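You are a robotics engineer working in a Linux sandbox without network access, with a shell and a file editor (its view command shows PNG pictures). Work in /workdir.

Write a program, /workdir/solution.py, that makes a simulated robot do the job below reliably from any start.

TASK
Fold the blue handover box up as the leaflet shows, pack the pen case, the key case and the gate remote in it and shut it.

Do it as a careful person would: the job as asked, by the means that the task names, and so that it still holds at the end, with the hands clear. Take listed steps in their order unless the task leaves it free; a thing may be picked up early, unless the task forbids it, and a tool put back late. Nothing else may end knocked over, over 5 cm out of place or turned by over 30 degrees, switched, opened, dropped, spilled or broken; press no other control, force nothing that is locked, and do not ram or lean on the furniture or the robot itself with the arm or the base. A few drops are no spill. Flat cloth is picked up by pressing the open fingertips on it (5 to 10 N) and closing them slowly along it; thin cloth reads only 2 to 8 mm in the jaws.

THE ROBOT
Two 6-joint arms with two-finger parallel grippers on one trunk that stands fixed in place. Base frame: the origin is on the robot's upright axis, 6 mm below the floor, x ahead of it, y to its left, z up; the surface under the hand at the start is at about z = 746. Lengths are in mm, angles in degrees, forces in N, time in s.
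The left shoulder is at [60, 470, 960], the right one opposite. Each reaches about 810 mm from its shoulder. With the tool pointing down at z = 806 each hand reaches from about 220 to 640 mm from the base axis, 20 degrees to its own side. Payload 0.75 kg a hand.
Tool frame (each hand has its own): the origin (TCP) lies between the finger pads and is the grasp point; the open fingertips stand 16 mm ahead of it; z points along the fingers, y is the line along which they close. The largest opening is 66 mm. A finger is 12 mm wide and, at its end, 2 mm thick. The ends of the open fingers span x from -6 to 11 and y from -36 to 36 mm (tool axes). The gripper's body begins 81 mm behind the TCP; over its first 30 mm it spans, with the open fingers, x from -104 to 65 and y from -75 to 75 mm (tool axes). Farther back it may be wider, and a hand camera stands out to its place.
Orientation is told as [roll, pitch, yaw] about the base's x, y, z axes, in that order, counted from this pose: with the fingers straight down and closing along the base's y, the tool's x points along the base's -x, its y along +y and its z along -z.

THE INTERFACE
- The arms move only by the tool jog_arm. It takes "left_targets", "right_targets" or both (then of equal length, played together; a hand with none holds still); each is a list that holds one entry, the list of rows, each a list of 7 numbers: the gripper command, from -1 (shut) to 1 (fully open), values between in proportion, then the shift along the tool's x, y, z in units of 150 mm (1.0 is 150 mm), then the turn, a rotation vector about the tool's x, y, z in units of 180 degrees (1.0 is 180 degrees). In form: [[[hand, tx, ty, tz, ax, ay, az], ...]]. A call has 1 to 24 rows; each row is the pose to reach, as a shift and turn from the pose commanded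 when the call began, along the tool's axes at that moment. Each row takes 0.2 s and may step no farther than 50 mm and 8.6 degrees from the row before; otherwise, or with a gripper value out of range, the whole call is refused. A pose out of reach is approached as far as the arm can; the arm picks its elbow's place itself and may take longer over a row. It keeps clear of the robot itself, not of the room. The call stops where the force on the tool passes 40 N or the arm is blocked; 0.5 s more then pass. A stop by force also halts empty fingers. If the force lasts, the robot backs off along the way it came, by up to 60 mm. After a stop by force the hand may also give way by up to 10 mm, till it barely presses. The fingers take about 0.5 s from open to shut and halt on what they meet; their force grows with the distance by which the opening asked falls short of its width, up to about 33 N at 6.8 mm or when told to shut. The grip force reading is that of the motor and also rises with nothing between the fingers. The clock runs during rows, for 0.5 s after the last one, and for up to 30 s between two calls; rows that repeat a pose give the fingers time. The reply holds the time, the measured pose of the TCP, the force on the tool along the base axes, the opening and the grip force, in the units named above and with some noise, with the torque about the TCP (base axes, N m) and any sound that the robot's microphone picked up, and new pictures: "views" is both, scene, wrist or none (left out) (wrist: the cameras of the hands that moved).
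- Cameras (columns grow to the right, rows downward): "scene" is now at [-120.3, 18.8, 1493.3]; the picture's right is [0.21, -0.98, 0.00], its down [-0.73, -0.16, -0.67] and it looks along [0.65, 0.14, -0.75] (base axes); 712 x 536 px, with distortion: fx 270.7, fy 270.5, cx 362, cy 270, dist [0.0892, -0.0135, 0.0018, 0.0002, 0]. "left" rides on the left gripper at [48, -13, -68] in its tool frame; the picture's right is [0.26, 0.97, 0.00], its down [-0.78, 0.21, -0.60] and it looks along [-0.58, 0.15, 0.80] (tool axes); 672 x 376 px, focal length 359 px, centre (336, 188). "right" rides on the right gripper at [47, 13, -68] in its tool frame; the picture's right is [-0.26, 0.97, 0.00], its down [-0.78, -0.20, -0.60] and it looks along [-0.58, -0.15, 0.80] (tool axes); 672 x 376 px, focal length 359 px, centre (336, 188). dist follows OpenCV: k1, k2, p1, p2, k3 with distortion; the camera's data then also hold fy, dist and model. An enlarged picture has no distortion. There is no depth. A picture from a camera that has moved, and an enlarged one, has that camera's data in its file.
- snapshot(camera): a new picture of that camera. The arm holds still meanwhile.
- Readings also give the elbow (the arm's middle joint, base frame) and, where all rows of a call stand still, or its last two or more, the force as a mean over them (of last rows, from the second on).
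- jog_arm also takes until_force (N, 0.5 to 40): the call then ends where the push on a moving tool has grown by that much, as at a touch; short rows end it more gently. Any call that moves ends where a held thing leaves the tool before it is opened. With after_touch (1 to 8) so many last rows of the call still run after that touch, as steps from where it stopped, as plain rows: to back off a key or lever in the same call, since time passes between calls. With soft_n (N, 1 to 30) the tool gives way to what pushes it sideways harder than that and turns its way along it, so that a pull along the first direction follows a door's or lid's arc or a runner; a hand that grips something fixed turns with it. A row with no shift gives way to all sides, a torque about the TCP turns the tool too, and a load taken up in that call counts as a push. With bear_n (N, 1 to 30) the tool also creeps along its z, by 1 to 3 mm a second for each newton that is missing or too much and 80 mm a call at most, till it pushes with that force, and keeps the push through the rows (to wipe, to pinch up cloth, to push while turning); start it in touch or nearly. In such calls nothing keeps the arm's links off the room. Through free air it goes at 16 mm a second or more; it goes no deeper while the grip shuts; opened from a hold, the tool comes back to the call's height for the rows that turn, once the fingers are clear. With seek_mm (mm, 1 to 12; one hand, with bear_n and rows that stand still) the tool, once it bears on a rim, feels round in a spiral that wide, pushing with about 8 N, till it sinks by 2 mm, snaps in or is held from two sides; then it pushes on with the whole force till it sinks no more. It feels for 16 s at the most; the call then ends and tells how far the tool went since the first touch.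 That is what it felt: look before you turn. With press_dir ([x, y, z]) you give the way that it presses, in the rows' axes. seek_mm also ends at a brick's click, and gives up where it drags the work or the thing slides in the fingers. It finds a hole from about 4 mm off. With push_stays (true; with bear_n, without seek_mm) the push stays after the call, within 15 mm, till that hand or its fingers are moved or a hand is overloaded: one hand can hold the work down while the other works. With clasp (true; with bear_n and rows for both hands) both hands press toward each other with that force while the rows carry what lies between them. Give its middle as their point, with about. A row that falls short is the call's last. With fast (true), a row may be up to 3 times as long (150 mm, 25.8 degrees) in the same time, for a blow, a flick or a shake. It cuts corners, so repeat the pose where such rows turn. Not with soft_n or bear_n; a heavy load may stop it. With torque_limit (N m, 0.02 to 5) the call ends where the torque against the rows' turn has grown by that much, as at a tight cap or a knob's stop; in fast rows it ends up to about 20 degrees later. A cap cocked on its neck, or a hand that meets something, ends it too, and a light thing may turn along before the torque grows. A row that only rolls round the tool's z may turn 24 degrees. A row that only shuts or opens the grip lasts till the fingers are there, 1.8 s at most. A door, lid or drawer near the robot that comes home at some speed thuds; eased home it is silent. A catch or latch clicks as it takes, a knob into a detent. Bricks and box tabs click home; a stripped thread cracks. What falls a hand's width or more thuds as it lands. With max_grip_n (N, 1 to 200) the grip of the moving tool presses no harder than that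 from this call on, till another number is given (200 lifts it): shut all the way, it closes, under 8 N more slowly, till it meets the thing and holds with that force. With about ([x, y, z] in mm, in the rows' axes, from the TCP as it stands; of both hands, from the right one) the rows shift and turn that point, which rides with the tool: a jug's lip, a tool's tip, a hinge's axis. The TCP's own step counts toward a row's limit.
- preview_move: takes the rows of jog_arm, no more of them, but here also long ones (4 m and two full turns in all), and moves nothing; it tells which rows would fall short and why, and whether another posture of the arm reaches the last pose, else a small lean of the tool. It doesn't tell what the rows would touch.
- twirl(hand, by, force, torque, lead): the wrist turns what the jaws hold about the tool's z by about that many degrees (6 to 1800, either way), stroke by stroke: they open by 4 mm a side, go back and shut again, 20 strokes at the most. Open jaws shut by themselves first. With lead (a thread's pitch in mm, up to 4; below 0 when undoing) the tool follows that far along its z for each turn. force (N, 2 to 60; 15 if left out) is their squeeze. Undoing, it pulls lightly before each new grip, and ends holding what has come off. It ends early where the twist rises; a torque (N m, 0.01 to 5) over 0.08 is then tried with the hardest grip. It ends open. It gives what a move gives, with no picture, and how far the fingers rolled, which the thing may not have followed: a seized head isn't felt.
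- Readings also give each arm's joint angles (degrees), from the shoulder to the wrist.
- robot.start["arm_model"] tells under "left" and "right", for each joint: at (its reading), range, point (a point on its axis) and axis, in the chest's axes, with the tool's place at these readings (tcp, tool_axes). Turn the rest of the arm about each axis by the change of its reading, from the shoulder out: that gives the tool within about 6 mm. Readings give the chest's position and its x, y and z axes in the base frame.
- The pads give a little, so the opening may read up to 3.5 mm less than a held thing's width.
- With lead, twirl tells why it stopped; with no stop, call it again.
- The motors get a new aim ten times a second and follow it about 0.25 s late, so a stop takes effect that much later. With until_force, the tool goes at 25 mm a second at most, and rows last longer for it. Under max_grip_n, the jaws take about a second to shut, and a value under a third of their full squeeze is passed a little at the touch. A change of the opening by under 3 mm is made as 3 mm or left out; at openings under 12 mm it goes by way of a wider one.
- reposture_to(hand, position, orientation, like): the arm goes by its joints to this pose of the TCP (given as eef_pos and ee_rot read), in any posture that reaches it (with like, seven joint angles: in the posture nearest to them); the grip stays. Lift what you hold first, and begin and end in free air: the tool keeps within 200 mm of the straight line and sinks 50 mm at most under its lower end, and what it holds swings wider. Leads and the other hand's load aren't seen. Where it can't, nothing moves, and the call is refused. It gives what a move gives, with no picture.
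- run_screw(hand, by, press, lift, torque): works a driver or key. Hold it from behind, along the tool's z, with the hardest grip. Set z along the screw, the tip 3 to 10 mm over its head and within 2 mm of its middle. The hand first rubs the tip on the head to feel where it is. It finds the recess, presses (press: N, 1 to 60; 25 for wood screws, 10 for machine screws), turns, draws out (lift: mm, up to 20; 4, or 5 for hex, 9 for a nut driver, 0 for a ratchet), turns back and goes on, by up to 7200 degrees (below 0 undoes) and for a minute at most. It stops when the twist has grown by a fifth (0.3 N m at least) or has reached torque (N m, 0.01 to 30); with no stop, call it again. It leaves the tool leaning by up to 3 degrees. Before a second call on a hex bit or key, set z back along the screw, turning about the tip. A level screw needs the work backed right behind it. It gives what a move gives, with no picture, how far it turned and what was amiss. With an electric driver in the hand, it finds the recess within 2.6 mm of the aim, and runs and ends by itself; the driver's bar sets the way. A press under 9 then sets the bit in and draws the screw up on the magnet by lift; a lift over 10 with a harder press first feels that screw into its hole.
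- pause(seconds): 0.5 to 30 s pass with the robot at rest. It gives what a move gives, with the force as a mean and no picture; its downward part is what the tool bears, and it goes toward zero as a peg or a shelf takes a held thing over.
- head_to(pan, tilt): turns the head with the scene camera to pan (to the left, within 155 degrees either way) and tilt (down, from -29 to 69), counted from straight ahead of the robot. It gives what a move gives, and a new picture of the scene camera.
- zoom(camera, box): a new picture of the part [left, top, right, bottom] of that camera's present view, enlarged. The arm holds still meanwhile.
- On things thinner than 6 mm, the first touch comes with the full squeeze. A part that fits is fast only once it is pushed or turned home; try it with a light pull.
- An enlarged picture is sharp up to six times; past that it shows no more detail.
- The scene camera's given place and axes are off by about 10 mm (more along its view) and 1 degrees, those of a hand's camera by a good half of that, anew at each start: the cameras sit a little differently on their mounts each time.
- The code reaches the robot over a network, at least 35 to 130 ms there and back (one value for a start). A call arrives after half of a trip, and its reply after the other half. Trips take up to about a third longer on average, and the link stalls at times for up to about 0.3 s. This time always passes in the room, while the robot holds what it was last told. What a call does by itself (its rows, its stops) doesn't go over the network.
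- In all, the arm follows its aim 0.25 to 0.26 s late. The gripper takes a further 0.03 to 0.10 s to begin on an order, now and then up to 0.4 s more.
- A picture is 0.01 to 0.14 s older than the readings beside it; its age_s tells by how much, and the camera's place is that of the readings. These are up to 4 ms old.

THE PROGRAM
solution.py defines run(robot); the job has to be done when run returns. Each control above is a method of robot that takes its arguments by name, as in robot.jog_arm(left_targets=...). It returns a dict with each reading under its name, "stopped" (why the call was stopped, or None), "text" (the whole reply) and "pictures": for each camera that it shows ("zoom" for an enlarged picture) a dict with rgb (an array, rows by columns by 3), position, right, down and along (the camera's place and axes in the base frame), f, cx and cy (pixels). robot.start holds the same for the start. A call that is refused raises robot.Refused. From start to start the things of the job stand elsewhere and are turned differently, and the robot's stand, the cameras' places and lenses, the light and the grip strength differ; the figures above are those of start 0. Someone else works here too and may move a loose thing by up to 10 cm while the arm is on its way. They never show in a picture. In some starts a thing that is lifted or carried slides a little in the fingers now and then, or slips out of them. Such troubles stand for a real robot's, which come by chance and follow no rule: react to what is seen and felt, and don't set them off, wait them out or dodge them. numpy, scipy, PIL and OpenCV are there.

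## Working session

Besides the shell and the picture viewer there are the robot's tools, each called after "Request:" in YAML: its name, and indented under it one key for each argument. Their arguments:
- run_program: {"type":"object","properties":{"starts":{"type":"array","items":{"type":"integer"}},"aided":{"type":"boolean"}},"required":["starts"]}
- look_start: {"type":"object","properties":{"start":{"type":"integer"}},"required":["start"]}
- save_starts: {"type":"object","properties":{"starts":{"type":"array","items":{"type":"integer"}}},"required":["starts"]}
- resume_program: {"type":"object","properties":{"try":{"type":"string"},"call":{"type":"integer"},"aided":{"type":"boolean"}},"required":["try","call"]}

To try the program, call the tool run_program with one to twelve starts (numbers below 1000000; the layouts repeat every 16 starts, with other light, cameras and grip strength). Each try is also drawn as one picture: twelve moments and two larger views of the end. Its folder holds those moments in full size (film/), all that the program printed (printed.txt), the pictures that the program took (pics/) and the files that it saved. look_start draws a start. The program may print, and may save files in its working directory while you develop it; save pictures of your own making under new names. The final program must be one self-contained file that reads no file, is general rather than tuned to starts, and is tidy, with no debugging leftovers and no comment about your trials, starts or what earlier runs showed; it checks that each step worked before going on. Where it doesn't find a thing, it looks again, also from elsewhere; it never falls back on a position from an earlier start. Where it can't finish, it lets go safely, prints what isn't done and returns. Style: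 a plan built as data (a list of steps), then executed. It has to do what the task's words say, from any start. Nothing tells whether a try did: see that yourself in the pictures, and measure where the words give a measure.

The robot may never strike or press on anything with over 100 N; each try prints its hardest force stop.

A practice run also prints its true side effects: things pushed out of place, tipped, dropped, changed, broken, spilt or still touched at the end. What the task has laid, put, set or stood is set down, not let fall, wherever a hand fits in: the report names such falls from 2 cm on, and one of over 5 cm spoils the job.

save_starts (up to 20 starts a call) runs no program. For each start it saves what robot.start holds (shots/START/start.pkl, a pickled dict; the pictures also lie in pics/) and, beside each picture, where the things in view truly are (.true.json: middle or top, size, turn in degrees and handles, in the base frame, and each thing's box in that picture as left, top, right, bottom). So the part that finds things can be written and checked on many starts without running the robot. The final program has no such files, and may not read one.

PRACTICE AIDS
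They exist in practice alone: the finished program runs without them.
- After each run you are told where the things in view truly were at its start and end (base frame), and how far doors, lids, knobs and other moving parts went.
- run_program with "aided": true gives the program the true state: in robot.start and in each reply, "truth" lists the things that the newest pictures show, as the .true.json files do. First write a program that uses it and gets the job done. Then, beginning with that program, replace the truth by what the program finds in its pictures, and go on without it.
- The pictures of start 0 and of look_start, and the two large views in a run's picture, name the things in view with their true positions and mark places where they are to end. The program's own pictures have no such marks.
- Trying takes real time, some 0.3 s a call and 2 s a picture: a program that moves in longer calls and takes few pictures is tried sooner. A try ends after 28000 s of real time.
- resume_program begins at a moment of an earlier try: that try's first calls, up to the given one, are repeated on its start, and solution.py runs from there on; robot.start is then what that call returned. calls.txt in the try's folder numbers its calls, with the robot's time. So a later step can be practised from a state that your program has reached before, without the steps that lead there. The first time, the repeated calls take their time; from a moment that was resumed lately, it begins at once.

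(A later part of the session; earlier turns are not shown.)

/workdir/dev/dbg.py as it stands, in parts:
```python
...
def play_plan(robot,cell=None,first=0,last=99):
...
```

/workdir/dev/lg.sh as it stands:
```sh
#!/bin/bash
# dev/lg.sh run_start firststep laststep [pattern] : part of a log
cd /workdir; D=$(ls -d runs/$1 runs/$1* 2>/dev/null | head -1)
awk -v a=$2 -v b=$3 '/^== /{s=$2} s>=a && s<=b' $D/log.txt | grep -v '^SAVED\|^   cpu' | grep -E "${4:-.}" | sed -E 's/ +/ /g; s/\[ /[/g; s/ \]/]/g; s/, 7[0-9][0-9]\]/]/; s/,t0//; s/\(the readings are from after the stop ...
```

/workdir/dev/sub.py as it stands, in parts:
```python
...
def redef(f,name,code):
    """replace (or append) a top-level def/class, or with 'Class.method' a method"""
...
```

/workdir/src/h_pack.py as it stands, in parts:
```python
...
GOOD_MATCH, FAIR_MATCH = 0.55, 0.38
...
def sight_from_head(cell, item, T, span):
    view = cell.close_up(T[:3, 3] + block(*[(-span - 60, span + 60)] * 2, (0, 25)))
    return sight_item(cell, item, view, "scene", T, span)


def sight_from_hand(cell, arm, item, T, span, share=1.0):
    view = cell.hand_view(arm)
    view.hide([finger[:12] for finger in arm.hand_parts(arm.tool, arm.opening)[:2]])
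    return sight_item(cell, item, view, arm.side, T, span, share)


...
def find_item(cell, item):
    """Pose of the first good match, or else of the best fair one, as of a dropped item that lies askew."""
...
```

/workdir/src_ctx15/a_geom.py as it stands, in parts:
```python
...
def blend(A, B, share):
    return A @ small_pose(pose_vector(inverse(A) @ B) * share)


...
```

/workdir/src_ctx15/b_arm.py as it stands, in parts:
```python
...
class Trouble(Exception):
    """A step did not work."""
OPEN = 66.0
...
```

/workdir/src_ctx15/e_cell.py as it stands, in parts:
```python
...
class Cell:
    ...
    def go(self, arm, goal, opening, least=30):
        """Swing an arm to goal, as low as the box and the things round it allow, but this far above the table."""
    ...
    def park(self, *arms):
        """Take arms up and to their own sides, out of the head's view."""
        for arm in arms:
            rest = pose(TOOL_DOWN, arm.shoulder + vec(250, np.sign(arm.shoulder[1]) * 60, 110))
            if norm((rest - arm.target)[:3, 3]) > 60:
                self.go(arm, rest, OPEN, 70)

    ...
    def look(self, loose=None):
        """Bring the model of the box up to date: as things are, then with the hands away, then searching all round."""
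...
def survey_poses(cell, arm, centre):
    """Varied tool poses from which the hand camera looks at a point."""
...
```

View /workdir/pics/m.png

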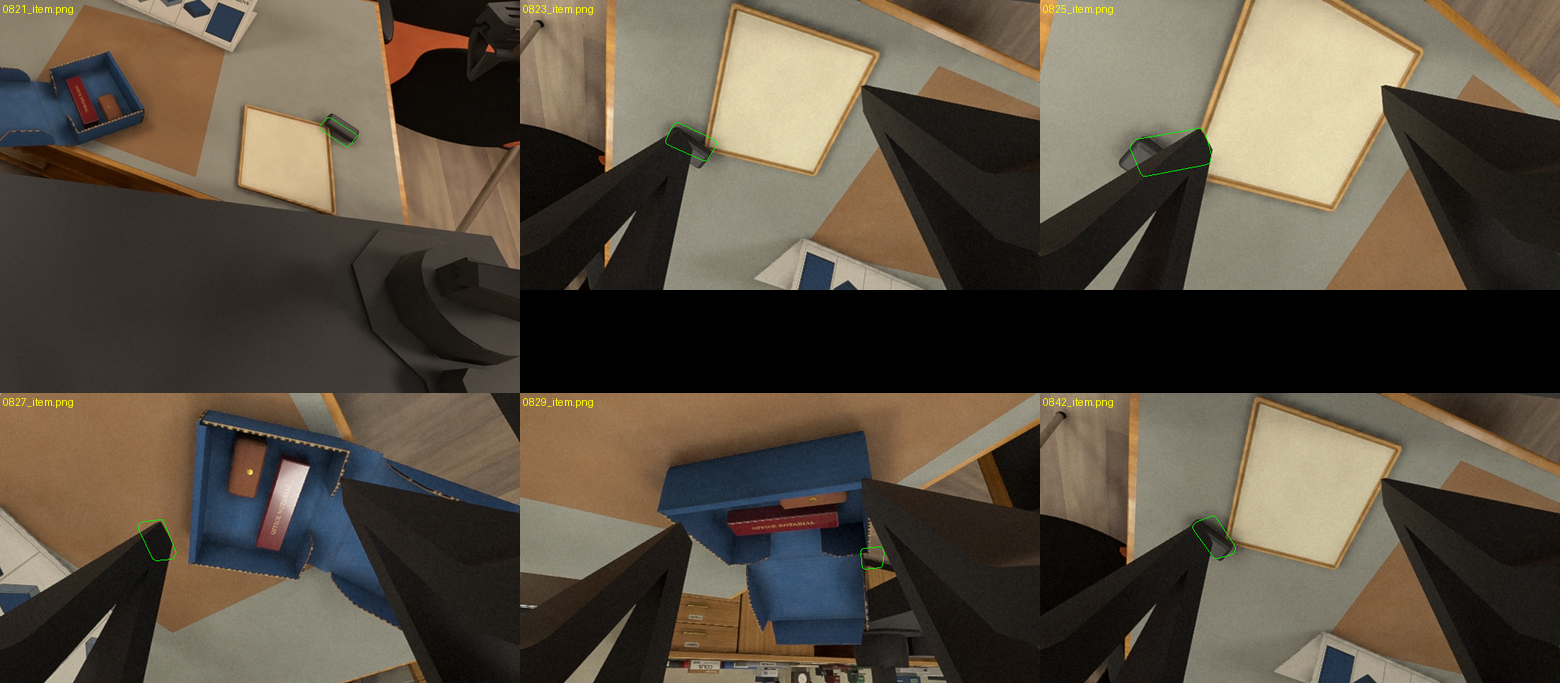

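```bash
cd /workdir && bash dev/ed.sh <<'E'
redef('h_pack.py','sightings','')
redef('h_pack.py','find_item','''def find_item(cell, item):
    """Look for an item in the box, on the tray and all round them; then with a hand's camera."""
    cell.park(*cell.arms)
    cell.look()
    sightings = []
    # An item that was dropped may lie askew and match less well.
    for centre, span, enough in ((cell.box.T, 75, GOOD_MATCH), (cell.tray, 100, GOOD_MATCH), (blend(cell.tray, cell.box.T, 0.3), 300, FAIR_MATCH)):
        sightings.append(sight_from_head(cell, item, centre, span))
        score, T = max(sightings, key=lambda sighting: sighting[0])
        if score > enough:
            return T
    for centre in (cell.tray, cell.box.T):
        for viewpoint in survey_poses(cell, cell.right, centre[:3, 3])[:2]:
            cell.go(cell.right, viewpoint, OPEN, 90)
            score, T = sight_from_hand(cell, cell.right, item, centre, 200)
            if score > GOOD_MATCH:
                cell.park(cell.right)
                return T
    raise Trouble(f"the {item.name} was not found")
''')
E
grep -n -B4 -A2 "^def find_item" src/h_pack.py; bash dev/mk.sh <<'E'
@experiment
def run(robot): play_plan(robot)
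E
cat dev/dry.sh; cat dev/sum.sh
```

```text
50-    view.hide([finger[:12] for finger in arm.hand_parts(arm.tool, arm.opening)[:2]])
51-    return sight_item(cell, item, view, arm.side, T, span, share)
52-
53-
54:def find_item(cell, item):
55-    """Look for an item in the box, on the tray and all round them; then with a hand's camera."""
56-    cell.park(*cell.arms)
export OMP_NUM_THREADS=1; cd /workdir; (python3 dev/dry.py $1 > /tmp/d1.txt 2>&1 &  python3 dev/dry.py $2 > /tmp/d2.txt 2>&1; wait); cat /tmp/d1.txt /tmp/d2.txt | sed -E 's/plan [012]\.[0-9] \[[^]]*\] -?[0-9]+ \[[^]]*\];? ?//g; s/transfer -?[0-9]+ -?1 [012]\.[0-9]* right 0//' | sed -E "s#dip -?[0-9.]+ -?[0-9.]+ *##g; s#stroke left -?[08] -?1 0 0\.[0-9];? ?##g; s#ear plan[^;]*;?##g" | grep -vE '^[0-9]+ [a-z_]+ [0-9]+s *$' | cut -c1-220
#!/bin/bash
# dev/sum.sh RUN : troubles of each start
cd /workdir
for D in runs/$1_*; do echo "## $D $(tail -1 $D/log.txt | cut -c1-170)"; awk '/^== /{s=$2} /^While|Traceback|Error|NOT DONE/{print "   " s": "$0}' $D/log.txt | sed 's/While trying to [^:]*://' | uniq -c | cut -c1-150; done
```

Request:
run_program:
  starts: [48,49,50,51,52,53,54,55,56,57,58,60]
  aided: true

```text
start 48: the program ran to its end; ended at 1765 s after 766 calls; force stops 0; side effects: none; picture: runs/105_start48/film.png
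truly, at the start (base frame, mm): blue handover box middle [463.0, 194.0, 749.0], turned -6.0 degrees; pen case middle [538.0, -149.0, 762.0], turned -81.0 degrees; blue handover box inside top [464.0, 196.0, 750.0], turned -6.0 degrees; key case middle [408.0, -139.0, 762.0], turned -78.0 degrees; gate remote middle [477.0, -176.0, 761.0], turned -90.0 degrees; blue handover box left side middle [344.0, 207.0, 749.0], turned to 0.0 degrees (shut 90.0, open 0.0); blue handover box left front ear middle [333.0, 103.0, 749.0], turned to -0.0 degrees (shut 90.0, open 0.0); blue handover box front wall middle [452.0, 90.0, 749.0], turned to -0.0 degrees (shut 90.0, open 0.0); blue handover box left back ear middle [356.0, 311.0, 749.0], turned to 0.0 degrees (shut 90.0, open 0.0); blue handover box wall top middle [449.0, 61.0, 749.0], turned to -0.0 degrees (shut 90.0, open 0.0); blue handover box back wall middle [475.0, 298.0, 749.0], turned to -0.0 degrees (shut 90.0, open 0.0); blue handover box inner wall middle [446.0, 33.0, 749.0], turned to -0.0 degrees (shut 90.0, open 0.0); blue handover box right side middle [582.0, 181.0, 749.0], turned to 0.0 degrees (shut 90.0, open 0.0); blue handover box right front ear middle [571.0, 77.0, 749.0], turned to -0.0 degrees (shut 90.0, open 0.0); blue handover box left lid wing middle [377.0, 412.0, 749.0], turned to 0.0 degrees (shut 90.0, open 0.0); blue handover box right back ear middle [594.0, 285.0, 749.0], turned to 0.0 degrees (shut 90.0, open 0.0)
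truly, at the end (base frame, mm): blue handover box middle [430.0, 51.0, 749.0], turned 21.0 degrees; blue handover box inside top [429.0, 52.0, 750.0], turned 21.0 degrees; key case middle [405.0, 14.0, 760.0], turned -159.0 degrees; gate remote middle [482.0, 46.0, 759.0], turned -158.0 degrees
truly, parts that move: blue handover box left side turns from 90 (shut) to 0 (open) degrees: 0 at the start, 0 to 144.5 on the way, 89.7 at the end; blue handover box left front ear turns from 90 (shut) to 0 (open) degrees: -0 at the start, -18.8 to 134.1 on the way, 89.6 at the end; blue handover box front wall turns from 90 (shut) to 0 (open) degrees: -0 at the start, -0 to 90.4 on the way, 89.4 at the end; blue handover box left back ear turns from 90 (shut) to 0 (open) degrees: 0 at the start, -19.1 to 146.1 on the way, 89.5 at the end; blue handover box wall top turns from 90 (shut) to 0 (open) degrees: -0 at the start, -0 to 96.9 on the way, 91.5 at the end; blue handover box back wall turns from 90 (shut) to 0 (open) degrees: -0 at the start, -0.8 to 90.5 on the way, 87.7 at the end; blue handover box inner wall turns from 90 (shut) to 0 (open) degrees: -0 at the start, -0 to 104.7 on the way, 87.7 at the end; blue handover box right side turns from 90 (shut) to 0 (open) degrees: 0 at the start, 0 to 144 on the way, 89.7 at the end

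start 49: the program ran to its end; ended at 1646 s after 719 calls; force stops 1, the hardest at 43 N; side effects: none; picture: runs/105_start49/film.png
truly, at the start (base frame, mm): blue handover box middle [324.0, 180.0, 748.0], turned 18.0 degrees; pen case middle [460.0, -154.0, 762.0], turned -85.0 degrees; blue handover box inside top [323.0, 181.0, 750.0], turned 18.0 degrees; key case middle [331.0, -135.0, 762.0], turned -82.0 degrees; gate remote middle [397.0, -177.0, 761.0], turned -94.0 degrees; blue handover box front wall middle [355.0, 80.0, 748.0], turned to -0.0 degrees (shut 90.0, open 0.0); blue handover box wall top middle [364.0, 52.0, 748.0], turned to -0.0 degrees (shut 90.0, open 0.0); blue handover box left side middle [210.0, 144.0, 748.0], turned to 0.0 degrees (shut 90.0, open 0.0); blue handover box inner wall middle [373.0, 25.0, 748.0], turned to -0.0 degrees (shut 90.0, open 0.0); blue handover box left front ear middle [242.0, 44.0, 748.0], turned to -0.0 degrees (shut 90.0, open 0.0); handover goods tray middle [396.0, -157.0, 752.0], turned -87.0 degrees; blue handover box right side middle [438.0, 216.0, 748.0], turned to 0.0 degrees (shut 90.0, open 0.0); blue handover box back wall middle [292.0, 280.0, 748.0], turned to -0.0 degrees (shut 90.0, open 0.0); blue handover box right front ear middle [469.0, 116.0, 748.0], turned to -0.0 degrees (shut 90.0, open 0.0); blue handover box right back ear middle [406.0, 315.0, 748.0], turned to 0.0 degrees (shut 90.0, open 0.0); blue handover box lid middle [262.0, 374.0, 748.0], turned to 0.0 degrees (shut 90.0, open 0.0)
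truly, at the end (base frame, mm): blue handover box middle [415.0, 60.0, 748.0], turned 22.0 degrees; pen case middle [408.0, 88.0, 760.0], turned -158.0 degrees; blue handover box inside top [415.0, 61.0, 750.0], turned 22.0 degrees; key case middle [392.0, 24.0, 760.0], turned -158.0 degrees; gate remote middle [469.0, 55.0, 759.0], turned -158.0 degrees
truly, parts that move: blue handover box front wall turns from 90 (shut) to 0 (open) degrees: -0 at the start, -0.1 to 90 on the way, 89.5 at the end; blue handover box wall top turns from 90 (shut) to 0 (open) degrees: -0 at the start, -0 to 97.2 on the way, 94.6 at the end; blue handover box left side turns from 90 (shut) to 0 (open) degrees: 0 at the start, 0 to 145.3 on the way, 89.8 at the end; blue handover box inner wall turns from 90 (shut) to 0 (open) degrees: -0 at the start, -0 to 104.8 on the way, 84.6 at the end; blue handover box left front ear turns from 90 (shut) to 0 (open) degrees: -0 at the start, -20.7 to 133.9 on the way, 89.6 at the end; blue handover box right side turns from 90 (shut) to 0 (open) degrees: 0 at the start, 0 to 145 on the way, 89.8 at the end; blue handover box back wall turns from 90 (shut) to 0 (open) degrees: -0 at the start, -3.1 to 90.5 on the way, 87.7 at the end; blue handover box right front ear turns from 90 (shut) to 0 (open) degrees: -0 at the start, -20.2 to 139.7 on the way, 89.6 at the end

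start 50: the program ran to its end; ended at 1665 s after 714 calls; force stops 0; side effects: none; picture: runs/105_start50/film.png
truly, at the start (base frame, mm): blue handover box middle [460.0, 181.0, 750.0], turned 14.0 degrees; pen case middle [471.0, -165.0, 764.0], turned -94.0 degrees; blue handover box inside top [459.0, 183.0, 752.0], turned 14.0 degrees; key case middle [346.0, -127.0, 764.0], turned -91.0 degrees; gate remote middle [405.0, -178.0, 763.0], turned -103.0 degrees; handover goods tray middle [407.0, -158.0, 754.0], turned -96.0 degrees; blue handover box left side middle [343.0, 153.0, 750.0], turned to 0.0 degrees (shut 90.0, open 0.0); blue handover box left back ear middle [319.0, 255.0, 750.0], turned to 0.0 degrees (shut 90.0, open 0.0); blue handover box back wall middle [435.0, 283.0, 750.0], turned to -0.0 degrees (shut 90.0, open 0.0); blue handover box left front ear middle [368.0, 51.0, 750.0], turned to -0.0 degrees (shut 90.0, open 0.0); blue handover box front wall middle [484.0, 79.0, 750.0], turned to -0.0 degrees (shut 90.0, open 0.0); blue handover box wall top middle [491.0, 51.0, 750.0], turned to -0.0 degrees (shut 90.0, open 0.0); blue handover box left lid wing middle [305.0, 357.0, 750.0], turned to 0.0 degrees (shut 90.0, open 0.0); blue handover box inner wall middle [498.0, 24.0, 750.0], turned to -0.0 degrees (shut 90.0, open 0.0); blue handover box right side middle [576.0, 209.0, 750.0], turned to 0.0 degrees (shut 90.0, open 0.0); blue handover box lid middle [412.0, 380.0, 750.0], turned to 0.0 degrees (shut 90.0, open 0.0)
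truly, at the end (base frame, mm): blue handover box middle [405.0, 65.0, 750.0], turned 24.0 degrees; blue handover box inside top [405.0, 67.0, 752.0], turned 24.0 degrees; key case middle [380.0, 26.0, 762.0], turned -156.0 degrees; gate remote middle [457.0, 62.0, 761.0], turned -156.0 degrees
truly, parts that move: blue handover box left side turns from 90 (shut) to 0 (open) degrees: 0 at the start, 0 to 144.8 on the way, 89.7 at the end; blue handover box left back ear turns from 90 (shut) to 0 (open) degrees: 0 at the start, -19.8 to 146.1 on the way, 89.5 at the end; blue handover box back wall turns from 90 (shut) to 0 (open) degrees: -0 at the start, -0.1 to 90.5 on the way, 87.7 at the end; blue handover box left front ear turns from 90 (shut) to 0 (open) degrees: -0 at the start, -19.5 to 134.3 on the way, 89.6 at the end; blue handover box front wall turns from 90 (shut) to 0 (open) degrees: -0 at the start, -0 to 90.4 on the way, 89.5 at the end; blue handover box wall top turns from 90 (shut) to 0 (open) degrees: -0 at the start, -0 to 95.9 on the way, 93 at the end; blue handover box left lid wing turns from 90 (shut) to 0 (open) degrees: 0 at the start, -1.7 to 161.8 on the way, 96.1 at the end; blue handover box inner wall turns from 90 (shut) to 0 (open) degrees: -0 at the start, -0 to 106.9 on the way, 86.1 at the end

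start 51: the program ran to its end; ended at 1802 s after 759 calls; force stops 0; side effects: none; picture: runs/105_start51/film.png
truly, at the start (base frame, mm): blue handover box middle [360.0, 173.0, 743.0], turned 26.0 degrees; pen case middle [445.0, -178.0, 757.0], turned -88.0 degrees; blue handover box inside top [359.0, 174.0, 745.0], turned 26.0 degrees; key case middle [316.0, -154.0, 757.0], turned -85.0 degrees; gate remote middle [381.0, -198.0, 756.0], turned -97.0 degrees; handover goods tray middle [381.0, -178.0, 747.0], turned -90.0 degrees; blue handover box left side middle [253.0, 119.0, 743.0], turned to 0.0 degrees (shut 90.0, open 0.0); blue handover box front wall middle [407.0, 79.0, 743.0], turned to -0.0 degrees (shut 90.0, open 0.0); blue handover box left front ear middle [300.0, 25.0, 743.0], turned to -0.0 degrees (shut 90.0, open 0.0); blue handover box wall top middle [420.0, 53.0, 743.0], turned to -0.0 degrees (shut 90.0, open 0.0); blue handover box inner wall middle [432.0, 27.0, 743.0], turned to -0.0 degrees (shut 90.0, open 0.0); blue handover box left back ear middle [207.0, 213.0, 743.0], turned to 0.0 degrees (shut 90.0, open 0.0); blue handover box back wall middle [314.0, 266.0, 743.0], turned to -0.0 degrees (shut 90.0, open 0.0); blue handover box right side middle [467.0, 226.0, 743.0], turned to -0.0 degrees (shut 90.0, open 0.0); blue handover box right front ear middle [514.0, 132.0, 743.0], turned to -0.0 degrees (shut 90.0, open 0.0); blue handover box right back ear middle [421.0, 319.0, 743.0], turned to 0.0 degrees (shut 90.0, open 0.0)
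truly, at the end (base frame, mm): blue handover box middle [404.0, 65.0, 743.0], turned 22.0 degrees; pen case middle [399.0, 94.0, 755.0], turned -157.0 degrees; blue handover box inside top [404.0, 67.0, 745.0], turned 22.0 degrees; key case middle [380.0, 29.0, 755.0], turned -158.0 degrees; gate remote middle [450.0, 59.0, 754.0], turned 23.0 degrees
truly, parts that move: blue handover box left side turns from 90 (shut) to 0 (open) degrees: 0 at the start, 0 to 145.5 on the way, 89.6 at the end; blue handover box front wall turns from 90 (shut) to 0 (open) degrees: -0 at the start, -0 to 90.5 on the way, 89.4 at the end; blue handover box left front ear turns from 90 (shut) to 0 (open) degrees: -0 at the start, -21.3 to 142.4 on the way, 89.6 at the end; blue handover box wall top turns from 90 (shut) to 0 (open) degrees: -0 at the start, -0 to 94.4 on the way, 91.3 at the end; blue handover box inner wall turns from 90 (shut) to 0 (open) degrees: -0 at the start, -0 to 103.7 on the way, 87.9 at the end; blue handover box left back ear turns from 90 (shut) to 0 (open) degrees: 0 at the start, -21.6 to 142 on the way, 89.5 at the end; blue handover box back wall turns from 90 (shut) to 0 (open) degrees: -0 at the start, -2.7 to 90.5 on the way, 88.2 at the end; blue handover box right side turns from 90 (shut) to 0 (open) degrees: -0 at the start, -0 to 144.5 on the way, 89.6 at the end

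start 52: the program ran to its end; ended at 1913 s after 880 calls; force stops 0; side effects: none; picture: runs/105_start52/film.png
truly, at the start (base frame, mm): blue handover box middle [433.0, 88.0, 740.0], turned -2.0 degrees; pen case middle [443.0, -246.0, 754.0], turned -86.0 degrees; blue handover box inside top [433.0, 89.0, 742.0], turned -2.0 degrees; key case middle [314.0, -226.0, 754.0], turned -83.0 degrees; gate remote middle [380.0, -268.0, 753.0], turned -95.0 degrees; handover goods tray middle [379.0, -248.0, 744.0], turned -88.0 degrees; blue handover box left side middle [313.0, 91.0, 740.0], turned to 0.0 degrees (shut 90.0, open 0.0); blue handover box left front ear middle [310.0, -14.0, 740.0], turned to -0.0 degrees (shut 90.0, open 0.0); blue handover box front wall middle [430.0, -17.0, 740.0], turned to -0.0 degrees (shut 90.0, open 0.0); blue handover box wall top middle [429.0, -46.0, 740.0], turned to -0.0 degrees (shut 90.0, open 0.0); blue handover box inner wall middle [428.0, -74.0, 740.0], turned to -0.0 degrees (shut 90.0, open 0.0); blue handover box left back ear middle [316.0, 195.0, 740.0], turned to 0.0 degrees (shut 90.0, open 0.0); blue handover box back wall middle [436.0, 192.0, 740.0], turned to -0.0 degrees (shut 90.0, open 0.0); blue handover box right side middle [552.0, 84.0, 740.0], turned to 0.0 degrees (shut 90.0, open 0.0); blue handover box right front ear middle [549.0, -21.0, 740.0], turned to -0.0 degrees (shut 90.0, open 0.0); blue handover box right back ear middle [555.0, 188.0, 740.0], turned to 0.0 degrees (shut 90.0, open 0.0)
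truly, at the end (base frame, mm): blue handover box middle [433.0, 27.0, 740.0], turned 22.0 degrees; pen case middle [426.0, 55.0, 752.0], turned -157.0 degrees; blue handover box inside top [433.0, 28.0, 742.0], turned 22.0 degrees; key case middle [408.0, -10.0, 752.0], turned -158.0 degrees; handover goods tray middle [379.0, -248.0, 744.0], turned -88.0 degrees
truly, parts that move: blue handover box left side turns from 90 (shut) to 0 (open) degrees: 0 at the start, 0 to 144.8 on the way, 89.7 at the end; blue handover box left front ear turns from 90 (shut) to 0 (open) degrees: -0 at the start, -19.4 to 144.5 on the way, 89.6 at the end; blue handover box front wall turns from 90 (shut) to 0 (open) degrees: -0 at the start, -0 to 90.8 on the way, 89.5 at the end; blue handover box wall top turns from 90 (shut) to 0 (open) degrees: -0 at the start, -0 to 97 on the way, 92.5 at the end; blue handover box inner wall turns from 90 (shut) to 0 (open) degrees: -0 at the start, -0 to 103.9 on the way, 86.7 at the end; blue handover box left back ear turns from 90 (shut) to 0 (open) degrees: 0 at the start, -19.7 to 143.5 on the way, 89.5 at the end; blue handover box back wall turns from 90 (shut) to 0 (open) degrees: -0 at the start, -0.2 to 90.5 on the way, 87.7 at the end; blue handover box right side turns from 90 (shut) to 0 (open) degrees: 0 at the start, 0 to 144 on the way, 89.9 at the end

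start 53: the program ran to its end; ended at 1721 s after 767 calls; force stops 0; side effects: none; picture: runs/105_start53/film.png
truly, at the start (base frame, mm): blue handover box middle [397.0, 264.0, 738.0], turned 8.0 degrees; pen case middle [407.0, -95.0, 752.0], turned -84.0 degrees; blue handover box inside top [397.0, 266.0, 740.0], turned 8.0 degrees; key case middle [278.0, -79.0, 752.0], turned -81.0 degrees; gate remote middle [345.0, -119.0, 751.0], turned -93.0 degrees; handover goods tray middle [343.0, -99.0, 742.0], turned -86.0 degrees; blue handover box left front ear middle [293.0, 144.0, 738.0], turned to -0.0 degrees (shut 90.0, open 0.0); blue handover box inner wall middle [419.0, 104.0, 738.0], turned to -0.0 degrees (shut 90.0, open 0.0); blue handover box wall top middle [415.0, 132.0, 738.0], turned to -0.0 degrees (shut 90.0, open 0.0); blue handover box front wall middle [411.0, 161.0, 738.0], turned to -0.0 degrees (shut 90.0, open 0.0); blue handover box left side middle [278.0, 248.0, 738.0], turned to 0.0 degrees (shut 90.0, open 0.0); blue handover box left back ear middle [264.0, 351.0, 738.0], turned to 0.0 degrees (shut 90.0, open 0.0); blue handover box back wall middle [382.0, 368.0, 738.0], turned to -0.0 degrees (shut 90.0, open 0.0); blue handover box right front ear middle [530.0, 177.0, 738.0], turned to -0.0 degrees (shut 90.0, open 0.0); blue handover box right side middle [515.0, 281.0, 738.0], turned to 0.0 degrees (shut 90.0, open 0.0); blue handover box left lid wing middle [260.0, 455.0, 738.0], turned to 0.0 degrees (shut 90.0, open 0.0)
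truly, at the end (base frame, mm): blue handover box middle [383.0, 156.0, 738.0], turned 16.0 degrees; gate remote middle [434.0, 143.0, 749.0], turned -164.0 degrees; blue handover box back wall middle [361.0, 233.0, 764.0], turned to 87.7 degrees (shut 90.0, open 0.0); blue handover box left back ear middle [299.0, 211.0, 764.0], turned to 89.5 degrees (shut 90.0, open 0.0)
truly, parts that move: blue handover box left front ear turns from 90 (shut) to 0 (open) degrees: -0 at the start, -19.1 to 135 on the way, 89.6 at the end; blue handover box inner wall turns from 90 (shut) to 0 (open) degrees: -0 at the start, -0 to 106.9 on the way, 86.9 at the end; blue handover box wall top turns from 90 (shut) to 0 (open) degrees: -0 at the start, -0 to 96.6 on the way, 92.3 at the end; blue handover box front wall turns from 90 (shut) to 0 (open) degrees: -0 at the start, -0.1 to 90.1 on the way, 89.4 at the end; blue handover box left side turns from 90 (shut) to 0 (open) degrees: 0 at the start, 0 to 144.6 on the way, 89.7 at the end; blue handover box left back ear turns from 90 (shut) to 0 (open) degrees: 0 at the start, -19.4 to 144.7 on the way, 89.5 at the end; blue handover box back wall turns from 90 (shut) to 0 (open) degrees: -0 at the start, -0.6 to 90.5 on the way, 87.7 at the end; blue handover box right front ear turns from 90 (shut) to 0 (open) degrees: -0 at the start, -18.6 to 140.2 on the way, 89.6 at the end

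start 54: the program ran to its end; ended at 1862 s after 817 calls; force stops 0; side effects: none; picture: runs/105_start54/film.png
truly, at the start (base frame, mm): blue handover box middle [400.0, 77.0, 734.0], turned 18.0 degrees; pen case middle [425.0, -229.0, 747.0], turned -84.0 degrees; blue handover box inside top [399.0, 78.0, 735.0], turned 18.0 degrees; key case middle [295.0, -212.0, 747.0], turned -81.0 degrees; gate remote middle [362.0, -253.0, 746.0], turned -93.0 degrees; blue handover box back wall middle [368.0, 177.0, 734.0], turned to -0.0 degrees (shut 90.0, open 0.0); blue handover box right side middle [514.0, 113.0, 734.0], turned to 0.0 degrees (shut 90.0, open 0.0); blue handover box right back ear middle [482.0, 212.0, 734.0], turned to 0.0 degrees (shut 90.0, open 0.0); handover goods tray middle [361.0, -233.0, 737.0], turned -86.0 degrees; blue handover box left side middle [286.0, 41.0, 734.0], turned to 0.0 degrees (shut 90.0, open 0.0); blue handover box left back ear middle [254.0, 140.0, 734.0], turned to 0.0 degrees (shut 90.0, open 0.0); blue handover box front wall middle [432.0, -23.0, 734.0], turned to -0.0 degrees (shut 90.0, open 0.0); blue handover box lid middle [338.0, 272.0, 734.0], turned to 0.0 degrees (shut 90.0, open 0.0); blue handover box wall top middle [440.0, -51.0, 734.0], turned to -0.0 degrees (shut 90.0, open 0.0); blue handover box right front ear middle [546.0, 13.0, 734.0], turned to -0.0 degrees (shut 90.0, open 0.0); blue handover box right lid wing middle [441.0, 308.0, 734.0], turned to 0.0 degrees (shut 90.0, open 0.0)
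truly, at the end (base frame, mm): blue handover box middle [419.0, 36.0, 734.0], turned 13.0 degrees; pen case middle [416.0, 65.0, 745.0], turned -166.0 degrees; blue handover box inside top [419.0, 38.0, 735.0], turned 13.0 degrees; key case middle [388.0, 3.0, 745.0], turned -168.0 degrees; handover goods tray middle [361.0, -233.0, 737.0], turned -86.0 degrees
truly, parts that move: blue handover box back wall turns from 90 (shut) to 0 (open) degrees: -0 at the start, -0.8 to 90.5 on the way, 87.7 at the end; blue handover box right side turns from 90 (shut) to 0 (open) degrees: 0 at the start, 0 to 145 on the way, 89.8 at the end; blue handover box right back ear turns from 90 (shut) to 0 (open) degrees: 0 at the start, -20.3 to 148.3 on the way, 89.5 at the end; blue handover box left side turns from 90 (shut) to 0 (open) degrees: 0 at the start, 0 to 144.2 on the way, 89.7 at the end; blue handover box left back ear turns from 90 (shut) to 0 (open) degrees: 0 at the start, -18.3 to 146.6 on the way, 89.5 at the end; blue handover box front wall turns from 90 (shut) to 0 (open) degrees: -0 at the start, -0 to 90.4 on the way, 89.4 at the end; blue handover box lid turns from 90 (shut) to 0 (open) degrees: 0 at the start, -2.4 to 94.9 on the way, 94.8 at the end; blue handover box wall top turns from 90 (shut) to 0 (open) degrees: -0 at the start, -0 to 96.3 on the way, 92.1 at the end

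start 55: the program ran to its end; ended at 1903 s after 851 calls; force stops 1, the hardest at 40 N; side effects: none; picture: runs/105_start55/film.png
truly, at the start (base frame, mm): blue handover box middle [399.0, 16.0, 746.0], turned 0.0 degrees; pen case middle [455.0, -321.0, 760.0], turned -85.0 degrees; blue handover box inside top [399.0, 17.0, 748.0], turned 0.0 degrees; key case middle [326.0, -301.0, 760.0], turned -82.0 degrees; gate remote middle [392.0, -343.0, 759.0], turned -94.0 degrees; blue handover box left side middle [279.0, 15.0, 746.0], turned to 0.0 degrees (shut 90.0, open 0.0); blue handover box left front ear middle [280.0, -90.0, 746.0], turned to -0.0 degrees (shut 90.0, open 0.0); blue handover box left back ear middle [278.0, 119.0, 746.0], turned to 0.0 degrees (shut 90.0, open 0.0); blue handover box front wall middle [400.0, -89.0, 746.0], turned to -0.0 degrees (shut 90.0, open 0.0); blue handover box wall top middle [400.0, -118.0, 746.0], turned to -0.0 degrees (shut 90.0, open 0.0); blue handover box inner wall middle [400.0, -147.0, 746.0], turned to -0.0 degrees (shut 90.0, open 0.0); blue handover box back wall middle [398.0, 120.0, 746.0], turned to -0.0 degrees (shut 90.0, open 0.0); blue handover box right side middle [518.0, 17.0, 746.0], turned to 0.0 degrees (shut 90.0, open 0.0); blue handover box left lid wing middle [288.0, 222.0, 746.0], turned to 0.0 degrees (shut 90.0, open 0.0); blue handover box right front ear middle [519.0, -88.0, 746.0], turned to -0.0 degrees (shut 90.0, open 0.0); handover goods tray middle [391.0, -323.0, 750.0], turned -87.0 degrees
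truly, at the end (base frame, mm): blue handover box middle [405.0, 82.0, 746.0], turned 20.0 degrees; blue handover box inside top [405.0, 84.0, 748.0], turned 20.0 degrees; key case middle [378.0, 46.0, 758.0], turned -161.0 degrees; handover goods tray middle [391.0, -323.0, 750.0], turned -87.0 degrees
truly, parts that move: blue handover box left side turns from 90 (shut) to 0 (open) degrees: 0 at the start, 0 to 145.3 on the way, 89.7 at the end; blue handover box left front ear turns from 90 (shut) to 0 (open) degrees: -0 at the start, -20.6 to 142.5 on the way, 89.6 at the end; blue handover box left back ear turns from 90 (shut) to 0 (open) degrees: 0 at the start, -20.9 to 144.3 on the way, 89.5 at the end; blue handover box front wall turns from 90 (shut) to 0 (open) degrees: -0 at the start, -0 to 90.5 on the way, 89.4 at the end; blue handover box wall top turns from 90 (shut) to 0 (open) degrees: -0 at the start, -0 to 91.1 on the way, 91.1 at the end; blue handover box inner wall turns from 90 (shut) to 0 (open) degrees: -0 at the start, -0 to 104.2 on the way, 88.1 at the end; blue handover box back wall turns from 90 (shut) to 0 (open) degrees: -0 at the start, -3.4 to 90.5 on the way, 87.7 at the end; blue handover box right side turns from 90 (shut) to 0 (open) degrees: 0 at the start, 0 to 145.3 on the way, 89.7 at the end

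start 56: the program ran to its end; ended at 1718 s after 759 calls; force stops 0; side effects: none; picture: runs/105_start56/film.png
truly, at the start (base frame, mm): blue handover box middle [443.0, 265.0, 742.0], turned -169.0 degrees; pen case middle [592.0, -143.0, 756.0], turned -79.0 degrees; blue handover box inside top [443.0, 263.0, 744.0], turned -169.0 degrees; key case middle [461.0, -139.0, 756.0], turned -76.0 degrees; gate remote middle [532.0, -173.0, 755.0], turned -88.0 degrees; blue handover box right side middle [325.0, 242.0, 742.0], turned to 0.0 degrees (shut 90.0, open 0.0); blue handover box right back ear middle [345.0, 140.0, 742.0], turned to 0.0 degrees (shut 90.0, open 0.0); blue handover box back wall middle [463.0, 162.0, 742.0], turned to -0.0 degrees (shut 90.0, open 0.0); blue handover box right lid wing middle [375.0, 40.0, 742.0], turned to 0.0 degrees (shut 90.0, open 0.0); blue handover box right front ear middle [306.0, 345.0, 742.0], turned to -0.0 degrees (shut 90.0, open 0.0); blue handover box lid middle [481.0, 64.0, 742.0], turned to 0.0 degrees (shut 90.0, open 0.0); blue handover box front wall middle [423.0, 367.0, 742.0], turned to -0.0 degrees (shut 90.0, open 0.0); blue handover box lid flap middle [499.0, -29.0, 742.0], turned to 0.0 degrees (shut 90.0, open 0.0); blue handover box wall top middle [418.0, 396.0, 742.0], turned to -0.0 degrees (shut 90.0, open 0.0); blue handover box left side middle [560.0, 287.0, 742.0], turned to 0.0 degrees (shut 90.0, open 0.0); blue handover box left back ear middle [580.0, 185.0, 742.0], turned to 0.0 degrees (shut 90.0, open 0.0)
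truly, at the end (base frame, mm): blue handover box middle [409.0, 44.0, 742.0], turned 18.0 degrees; pen case middle [405.0, 73.0, 754.0], turned -163.0 degrees; blue handover box inside top [408.0, 45.0, 744.0], turned 18.0 degrees
truly, parts that move: blue handover box right side turns from 90 (shut) to 0 (open) degrees: 0 at the start, 0 to 144.1 on the way, 89.7 at the end; blue handover box right back ear turns from 90 (shut) to 0 (open) degrees: 0 at the start, -18 to 142 on the way, 89.5 at the end; blue handover box back wall turns from 90 (shut) to 0 (open) degrees: -0 at the start, -0.8 to 90.5 on the way, 88.3 at the end; blue handover box right lid wing turns from 90 (shut) to 0 (open) degrees: 0 at the start, -0.4 to 157.5 on the way, 93.3 at the end; blue handover box right front ear turns from 90 (shut) to 0 (open) degrees: -0 at the start, -17.7 to 139.8 on the way, 89.6 at the end; blue handover box lid turns from 90 (shut) to 0 (open) degrees: 0 at the start, -1.9 to 94.3 on the way, 94.3 at the end; blue handover box front wall turns from 90 (shut) to 0 (open) degrees: -0 at the start, -0 to 90.4 on the way, 89.4 at the end; blue handover box lid flap turns from 90 (shut) to 0 (open) degrees: 0 at the start, -14.8 to 110.4 on the way, 85.6 at the end

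start 57: the program ran to its end; ended at 20 s after 22 calls; force stops 0; side effects: none; picture: runs/105_start57/film.png
truly, at the start (base frame, mm): blue handover box middle [368.0, 189.0, 741.0], turned 13.0 degrees; pen case middle [431.0, -178.0, 754.0], turned -95.0 degrees; blue handover box inside top [368.0, 190.0, 742.0], turned 13.0 degrees; key case middle [306.0, -138.0, 754.0], turned -92.0 degrees; gate remote middle [365.0, -191.0, 753.0], turned -104.0 degrees; blue handover box left side middle [252.0, 161.0, 741.0], turned to 0.0 degrees (shut 90.0, open 0.0); blue handover box front wall middle [392.0, 87.0, 741.0], turned to -0.0 degrees (shut 90.0, open 0.0); blue handover box left front ear middle [276.0, 59.0, 741.0], turned to -0.0 degrees (shut 90.0, open 0.0); blue handover box wall top middle [399.0, 59.0, 741.0], turned to -0.0 degrees (shut 90.0, open 0.0); handover goods tray middle [367.0, -171.0, 744.0], turned -97.0 degrees; blue handover box left back ear middle [228.0, 262.0, 741.0], turned to 0.0 degrees (shut 90.0, open 0.0); blue handover box back wall middle [344.0, 291.0, 741.0], turned to -0.0 degrees (shut 90.0, open 0.0); blue handover box inner wall middle [405.0, 31.0, 741.0], turned to -0.0 degrees (shut 90.0, open 0.0); blue handover box right side middle [484.0, 216.0, 741.0], turned to 0.0 degrees (shut 90.0, open 0.0); blue handover box right front ear middle [509.0, 114.0, 741.0], turned to -0.0 degrees (shut 90.0, open 0.0); blue handover box right back ear middle [460.0, 318.0, 741.0], turned to 0.0 degrees (shut 90.0, open 0.0)
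truly, at the end (base frame, mm): blue handover box middle [368.0, 189.0, 741.0], turned 13.0 degrees; pen case middle [431.0, -178.0, 754.0], turned -95.0 degrees; blue handover box inside top [368.0, 190.0, 742.0], turned 13.0 degrees; blue handover box lid flap middle [299.0, 480.0, 741.0], turned to 0.0 degrees (shut 90.0, open 0.0); blue handover box lid middle [321.0, 387.0, 741.0], turned to 0.0 degrees (shut 90.0, open 0.0); blue handover box right lid wing middle [426.0, 416.0, 741.0], turned to 0.0 degrees (shut 90.0, open 0.0); blue handover box left lid wing middle [214.0, 365.0, 741.0], turned to 0.0 degrees (shut 90.0, open 0.0); blue handover box back wall middle [344.0, 291.0, 741.0], turned to -0.0 degrees (shut 90.0, open 0.0); blue handover box right back ear middle [460.0, 318.0, 741.0], turned to 0.0 degrees (shut 90.0, open 0.0); blue handover box left back ear middle [228.0, 262.0, 741.0], turned to 0.0 degrees (shut 90.0, open 0.0)
truly, parts that move: blue handover box left side turns from 90 (shut) to 0 (open) degrees: 0 at the start, 0 to 0 on the way, 0 at the end; blue handover box front wall turns from 90 (shut) to 0 (open) degrees: -0 at the start, -0 to -0 on the way, -0 at the end; blue handover box left front ear turns from 90 (shut) to 0 (open) degrees: -0 at the start, -0 to -0 on the way, -0 at the end; blue handover box wall top turns from 90 (shut) to 0 (open) degrees: -0 at the start, -0 to -0 on the way, -0 at the end; blue handover box left back ear turns from 90 (shut) to 0 (open) degrees: 0 at the start, 0 to 0 on the way, 0 at the end; blue handover box back wall turns from 90 (shut) to 0 (open) degrees: -0 at the start, -0 to -0 on the way, -0 at the end; blue handover box inner wall turns from 90 (shut) to 0 (open) degrees: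 -0 at the start, -0 to -0 on the way, -0 at the end; blue handover box right side turns from 90 (shut) to 0 (open) degrees: 0 at the start, 0 to 0 on the way, 0 at the end

start 58: the program ran to its end; ended at 1547 s after 727 calls; force stops 1, the hardest at 40 N; side effects: none; picture: runs/105_start58/film.png
truly, at the start (base frame, mm): blue handover box middle [404.0, 202.0, 742.0], turned 51.0 degrees; pen case middle [583.0, -99.0, 756.0], turned -70.0 degrees; blue handover box inside top [402.0, 203.0, 744.0], turned 51.0 degrees; key case middle [454.0, -114.0, 756.0], turned -67.0 degrees; gate remote middle [529.0, -137.0, 755.0], turned -79.0 degrees; handover goods tray middle [522.0, -118.0, 746.0], turned -72.0 degrees; blue handover box left side middle [328.0, 109.0, 742.0], turned to 0.0 degrees (shut 90.0, open 0.0); blue handover box left back ear middle [248.0, 175.0, 742.0], turned to 0.0 degrees (shut 90.0, open 0.0); blue handover box left front ear middle [410.0, 43.0, 742.0], turned to -0.0 degrees (shut 90.0, open 0.0); blue handover box back wall middle [322.0, 268.0, 742.0], turned to -0.0 degrees (shut 90.0, open 0.0); blue handover box front wall middle [485.0, 136.0, 742.0], turned to -0.0 degrees (shut 90.0, open 0.0); blue handover box left lid wing middle [174.0, 248.0, 742.0], turned to 0.0 degrees (shut 90.0, open 0.0); blue handover box wall top middle [508.0, 118.0, 742.0], turned to -0.0 degrees (shut 90.0, open 0.0); blue handover box lid middle [245.0, 330.0, 742.0], turned to -0.0 degrees (shut 90.0, open 0.0); blue handover box inner wall middle [530.0, 100.0, 742.0], turned to -0.0 degrees (shut 90.0, open 0.0); blue handover box right side middle [479.0, 295.0, 742.0], turned to -0.0 degrees (shut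 90.0, open 0.0)
truly, at the end (base frame, mm): blue handover box middle [411.0, 51.0, 742.0], turned 15.0 degrees; pen case middle [602.0, -91.0, 756.0], turned -68.0 degrees; blue handover box inside top [410.0, 53.0, 744.0], turned 15.0 degrees; key case middle [458.0, -113.0, 756.0], turned -67.0 degrees; gate remote middle [533.0, -135.0, 755.0], turned -79.0 degrees; blue handover box lid flap middle [347.0, 294.0, 862.0], turned to 62.3 degrees (shut 90.0, open 0.0); blue handover box right lid wing middle [451.0, 249.0, 823.0], turned to 93.7 degrees (shut 90.0, open 0.0); blue handover box lid middle [363.0, 233.0, 805.0], turned to -0.9 degrees (shut 90.0, open 0.0); blue handover box left lid wing middle [281.0, 204.0, 823.0], turned to 96.5 degrees (shut 90.0, open 0.0)
truly, parts that move: blue handover box left side turns from 90 (shut) to 0 (open) degrees: 0 at the start, 0 to 144.8 on the way, 89.5 at the end; blue handover box left back ear turns from 90 (shut) to 0 (open) degrees: 0 at the start, -19.7 to 146 on the way, 86.2 at the end; blue handover box left front ear turns from 90 (shut) to 0 (open) degrees: -0 at the start, -19.5 to 134.9 on the way, 89.6 at the end; blue handover box back wall turns from 90 (shut) to 0 (open) degrees: -0 at the start, -0.6 to 82.2 on the way, 30.5 at the end; blue handover box front wall turns from 90 (shut) to 0 (open) degrees: -0 at the start, -0.1 to 90.4 on the way, 89.5 at the end; blue handover box left lid wing turns from 90 (shut) to 0 (open) degrees: 0 at the start, -4.9 to 162.5 on the way, 96.5 at the end; blue handover box wall top turns from 90 (shut) to 0 (open) degrees: -0 at the start, -0 to 103.6 on the way, 84.1 at the end; blue handover box lid turns from 90 (shut) to 0 (open) degrees: -0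 at the start, -5.2 to 13.3 on the way, -0.9 at the end

start 60: the program ran to its end; ended at 1739 s after 761 calls; force stops 0; side effects: none; picture: runs/105_start60/film.png
truly, at the start (base frame, mm): blue handover box middle [351.0, 93.0, 751.0], turned 25.0 degrees; pen case middle [484.0, -251.0, 765.0], turned 86.0 degrees; blue handover box inside top [350.0, 95.0, 753.0], turned 25.0 degrees; key case middle [609.0, -288.0, 765.0], turned 89.0 degrees; gate remote middle [550.0, -237.0, 764.0], turned 77.0 degrees; blue handover box left side middle [242.0, 43.0, 751.0], turned to -0.0 degrees (shut 90.0, open 0.0); blue handover box left front ear middle [286.0, -52.0, 751.0], turned to -0.0 degrees (shut 90.0, open 0.0); blue handover box left back ear middle [199.0, 138.0, 751.0], turned to 0.0 degrees (shut 90.0, open 0.0); handover goods tray middle [548.0, -257.0, 755.0], turned 84.0 degrees; blue handover box front wall middle [395.0, -2.0, 751.0], turned to -0.0 degrees (shut 90.0, open 0.0); blue handover box back wall middle [308.0, 189.0, 751.0], turned to -0.0 degrees (shut 90.0, open 0.0); blue handover box wall top middle [407.0, -28.0, 751.0], turned to -0.0 degrees (shut 90.0, open 0.0); blue handover box inner wall middle [418.0, -54.0, 751.0], turned to -0.0 degrees (shut 90.0, open 0.0); blue handover box right side middle [460.0, 143.0, 751.0], turned to -0.0 degrees (shut 90.0, open 0.0); blue handover box right front ear middle [503.0, 47.0, 751.0], turned to -0.0 degrees (shut 90.0, open 0.0); blue handover box lid middle [266.0, 279.0, 751.0], turned to -0.0 degrees (shut 90.0, open 0.0)
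truly, at the end (base frame, mm): blue handover box middle [413.0, 34.0, 751.0], turned 25.0 degrees; pen case middle [397.0, 60.0, 763.0], turned 24.0 degrees; blue handover box inside top [412.0, 35.0, 753.0], turned 25.0 degrees; key case middle [388.0, -4.0, 763.0], turned 24.0 degrees; gate remote middle [462.0, 28.0, 762.0], turned 24.0 degrees
truly, parts that move: blue handover box left side turns from 90 (shut) to 0 (open) degrees: -0 at the start, -0 to 143.1 on the way, 89.7 at the end; blue handover box left front ear turns from 90 (shut) to 0 (open) degrees: -0 at the start, -14.5 to 143.8 on the way, 89.6 at the end; blue handover box left back ear turns from 90 (shut) to 0 (open) degrees: 0 at the start, -14.7 to 143.2 on the way, 89.5 at the end; blue handover box front wall turns from 90 (shut) to 0 (open) degrees: -0 at the start, -0.1 to 90.4 on the way, 89.4 at the end; blue handover box back wall turns from 90 (shut) to 0 (open) degrees: -0 at the start, -4.9 to 90.5 on the way, 87.7 at the end; blue handover box wall top turns from 90 (shut) to 0 (open) degrees: -0 at the start, -0 to 96.1 on the way, 90.9 at the end; blue handover box inner wall turns from 90 (shut) to 0 (open) degrees: -0 at the start, -0 to 107.7 on the way, 88.3 at the end; blue handover box right side turns from 90 (shut) to 0 (open) degrees: -0 at the start, -0 to 143.9 on the way, 89.7 at the end
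```

```bash
cd /workdir; bash dev/sum.sh 105; head -12 runs/105_start57/log.txt | cut -c1-150;  bash dev/lg.sh 105_start58 25 25 . | cut -c1-150 | head -12
```

```text
## runs/105_start48 ALL DONE box[430, 51, 749],21,t0 L~89.7 R~89.7 LF~89.6 RF~89.6 LB~89.5 RB~89.5 F~89.4 T~91.5 I~87.7 B~87.7 lid~94.9 flap~84.8 LW~90.0 RW~94.8
## runs/105_start49 ALL DONE box[415, 60, 748],22,t0 L~89.8 R~89.8 LF~89.6 RF~89.6 LB~89.5 RB~89.5 F~89.5 T~94.6 I~84.6 B~87.7 lid~94.9 flap~84.8 LW~90.5 RW~93.1
      1    7:  the left arm was stopped
## runs/105_start50 ALL DONE box[405, 65, 750],24,t0 L~89.7 R~89.7 LF~89.6 RF~89.6 LB~89.5 RB~89.5 F~89.5 T~93.0 I~86.1 B~87.7 lid~94.9 flap~84.9 LW~96.1 RW~95.9
## runs/105_start51 ALL DONE box[404, 65, 743],22,t0 L~89.6 R~89.6 LF~89.6 RF~89.6 LB~89.5 RB~89.5 F~89.4 T~91.3 I~87.9 B~88.2 lid~94.3 flap~85.5 LW~91.9 RW~96.4
      1    27:  the gate remote is not in the hand
## runs/105_start52 ALL DONE box[433, 27, 740],22,t0 L~89.7 R~89.9 LF~89.6 RF~89.6 LB~89.5 RB~89.5 F~89.5 T~92.5 I~86.7 B~87.7 lid~94.8 flap~84.9 LW~96.7 RW~96.2
      1    16:  the right hand missed the card
## runs/105_start53 ALL DONE box[383, 156, 738],16,t0 L~89.7 R~89.7 LF~89.6 RF~89.6 LB=89.5 RB=89.5 F~89.4 T~92.3 I~86.9 B=87.7 lid~94.8 flap~84.9 LW~95.9 RW~95.0
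## runs/105_start54 ALL DONE box[419, 36, 734],13,t0 L~89.7 R~89.8 LF~89.6 RF~89.6 LB~89.5 RB~89.5 F~89.4 T~92.1 I~87.1 B~87.7 lid~94.8 flap~84.9 LW~97.0 RW~95.0
## runs/105_start55 ALL DONE box[405, 82, 746],20,t0 L~89.7 R~89.7 LF~89.6 RF~89.6 LB~89.5 RB~89.5 F~89.4 T~91.1 I~88.1 B~87.7 lid~94.9 flap~84.9 LW~98.9 RW~94.0
      1    5:  the left arm was stopped
## runs/105_start56 ALL DONE box[409, 44, 742],18,t0 L~89.6 R~89.7 LF~89.6 RF~89.6 LB~89.5 RB~89.5 F~89.4 T~91.5 I~87.7 B~88.3 lid~94.3 flap~85.6 LW~91.6 RW~93.3
## runs/105_start57 NOT DONE
      6    1:  the mat or the tray was not found
      1    1: NOT DONE
## runs/105_start58 NOT DONE
      1    25:  the right arm cannot reach its next pose
      1    25:  the right arm was stopped
      1    25:  the right arm cannot reach its next pose
      3    25:  the pen case lies out of reach
      1    25: NOT DONE
## runs/105_start60 ALL DONE box[413, 34, 751],25,t0 L~89.7 R~89.7 LF~89.6 RF~89.6 LB~89.5 RB~89.5 F~89.4 T~90.9 I~88.3 B~87.7 lid~94.8 flap~84.9 LW~91.0 RW~94.7
== 0 find the flat blank
   cpu 0 clock 14 box[368, 189, 741],13,t0 
SAVED 0 at call 9
== 1 find the tray and the leaflet's stand
map 0.33 [401.1 179.6] 0 0.22 [851.1 674.6] 0
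While trying to find the tray and the leaflet's stand: the mat or the tray was not found
[11 14s] trouble tip [ 43.3 339.3 314.3] F [ 4.  -0.4  2.6] w 66.1 0.0 box[368, 189, 741],13,t0 
map 0.33 [401.1 179.6] 0 0.22 [851.1 674.6] 0
While trying to find the tray and the leaflet's stand: the mat or the tray was not found
[13 14s] trouble tip [ 43.3 339.3 314.3] F [ 4.  -0.4  2.6] w 66.1 0.0 box[368, 189, 741],13,t0 
map 0.33 [401.1 179.6] 0 0.22 [851.1 674.6] 0
While trying to find the tray and the leaflet's stand: the mat or the tray was not found
== 25 pack the pen case
[633] look 585/685 [458. 71.] 24 
[634] sight pen case scene -0.06
[635] sight pen case scene 0.92 [600.3 -101.6 733.3] -69 inbox [58.1 -215.9] true (array([598., -115., 752.]), -70.0)
 plan 38.8 [428. 41.] 14 [0.7, 36.0]
 stroke right -30 1 0 0.0
[643] clamp tip [-5.4 -76.2 20.2] F [-4.3 -2.9 1.2] w 8.2 33.1 
[650] look 522/605 [425. 46.] 15 T=90.0(84.1)
[653] look 600/708 [425. 45.] 15 
[654] sight pen case scene -0.06
[655] sight pen case scene 0.92 [600.3 -101.6 733.3] -69 inbox [130. -188.3] true (array([598., -115., 752.]), -70.0)
 transfer 0 -1 45.4 right 20
```

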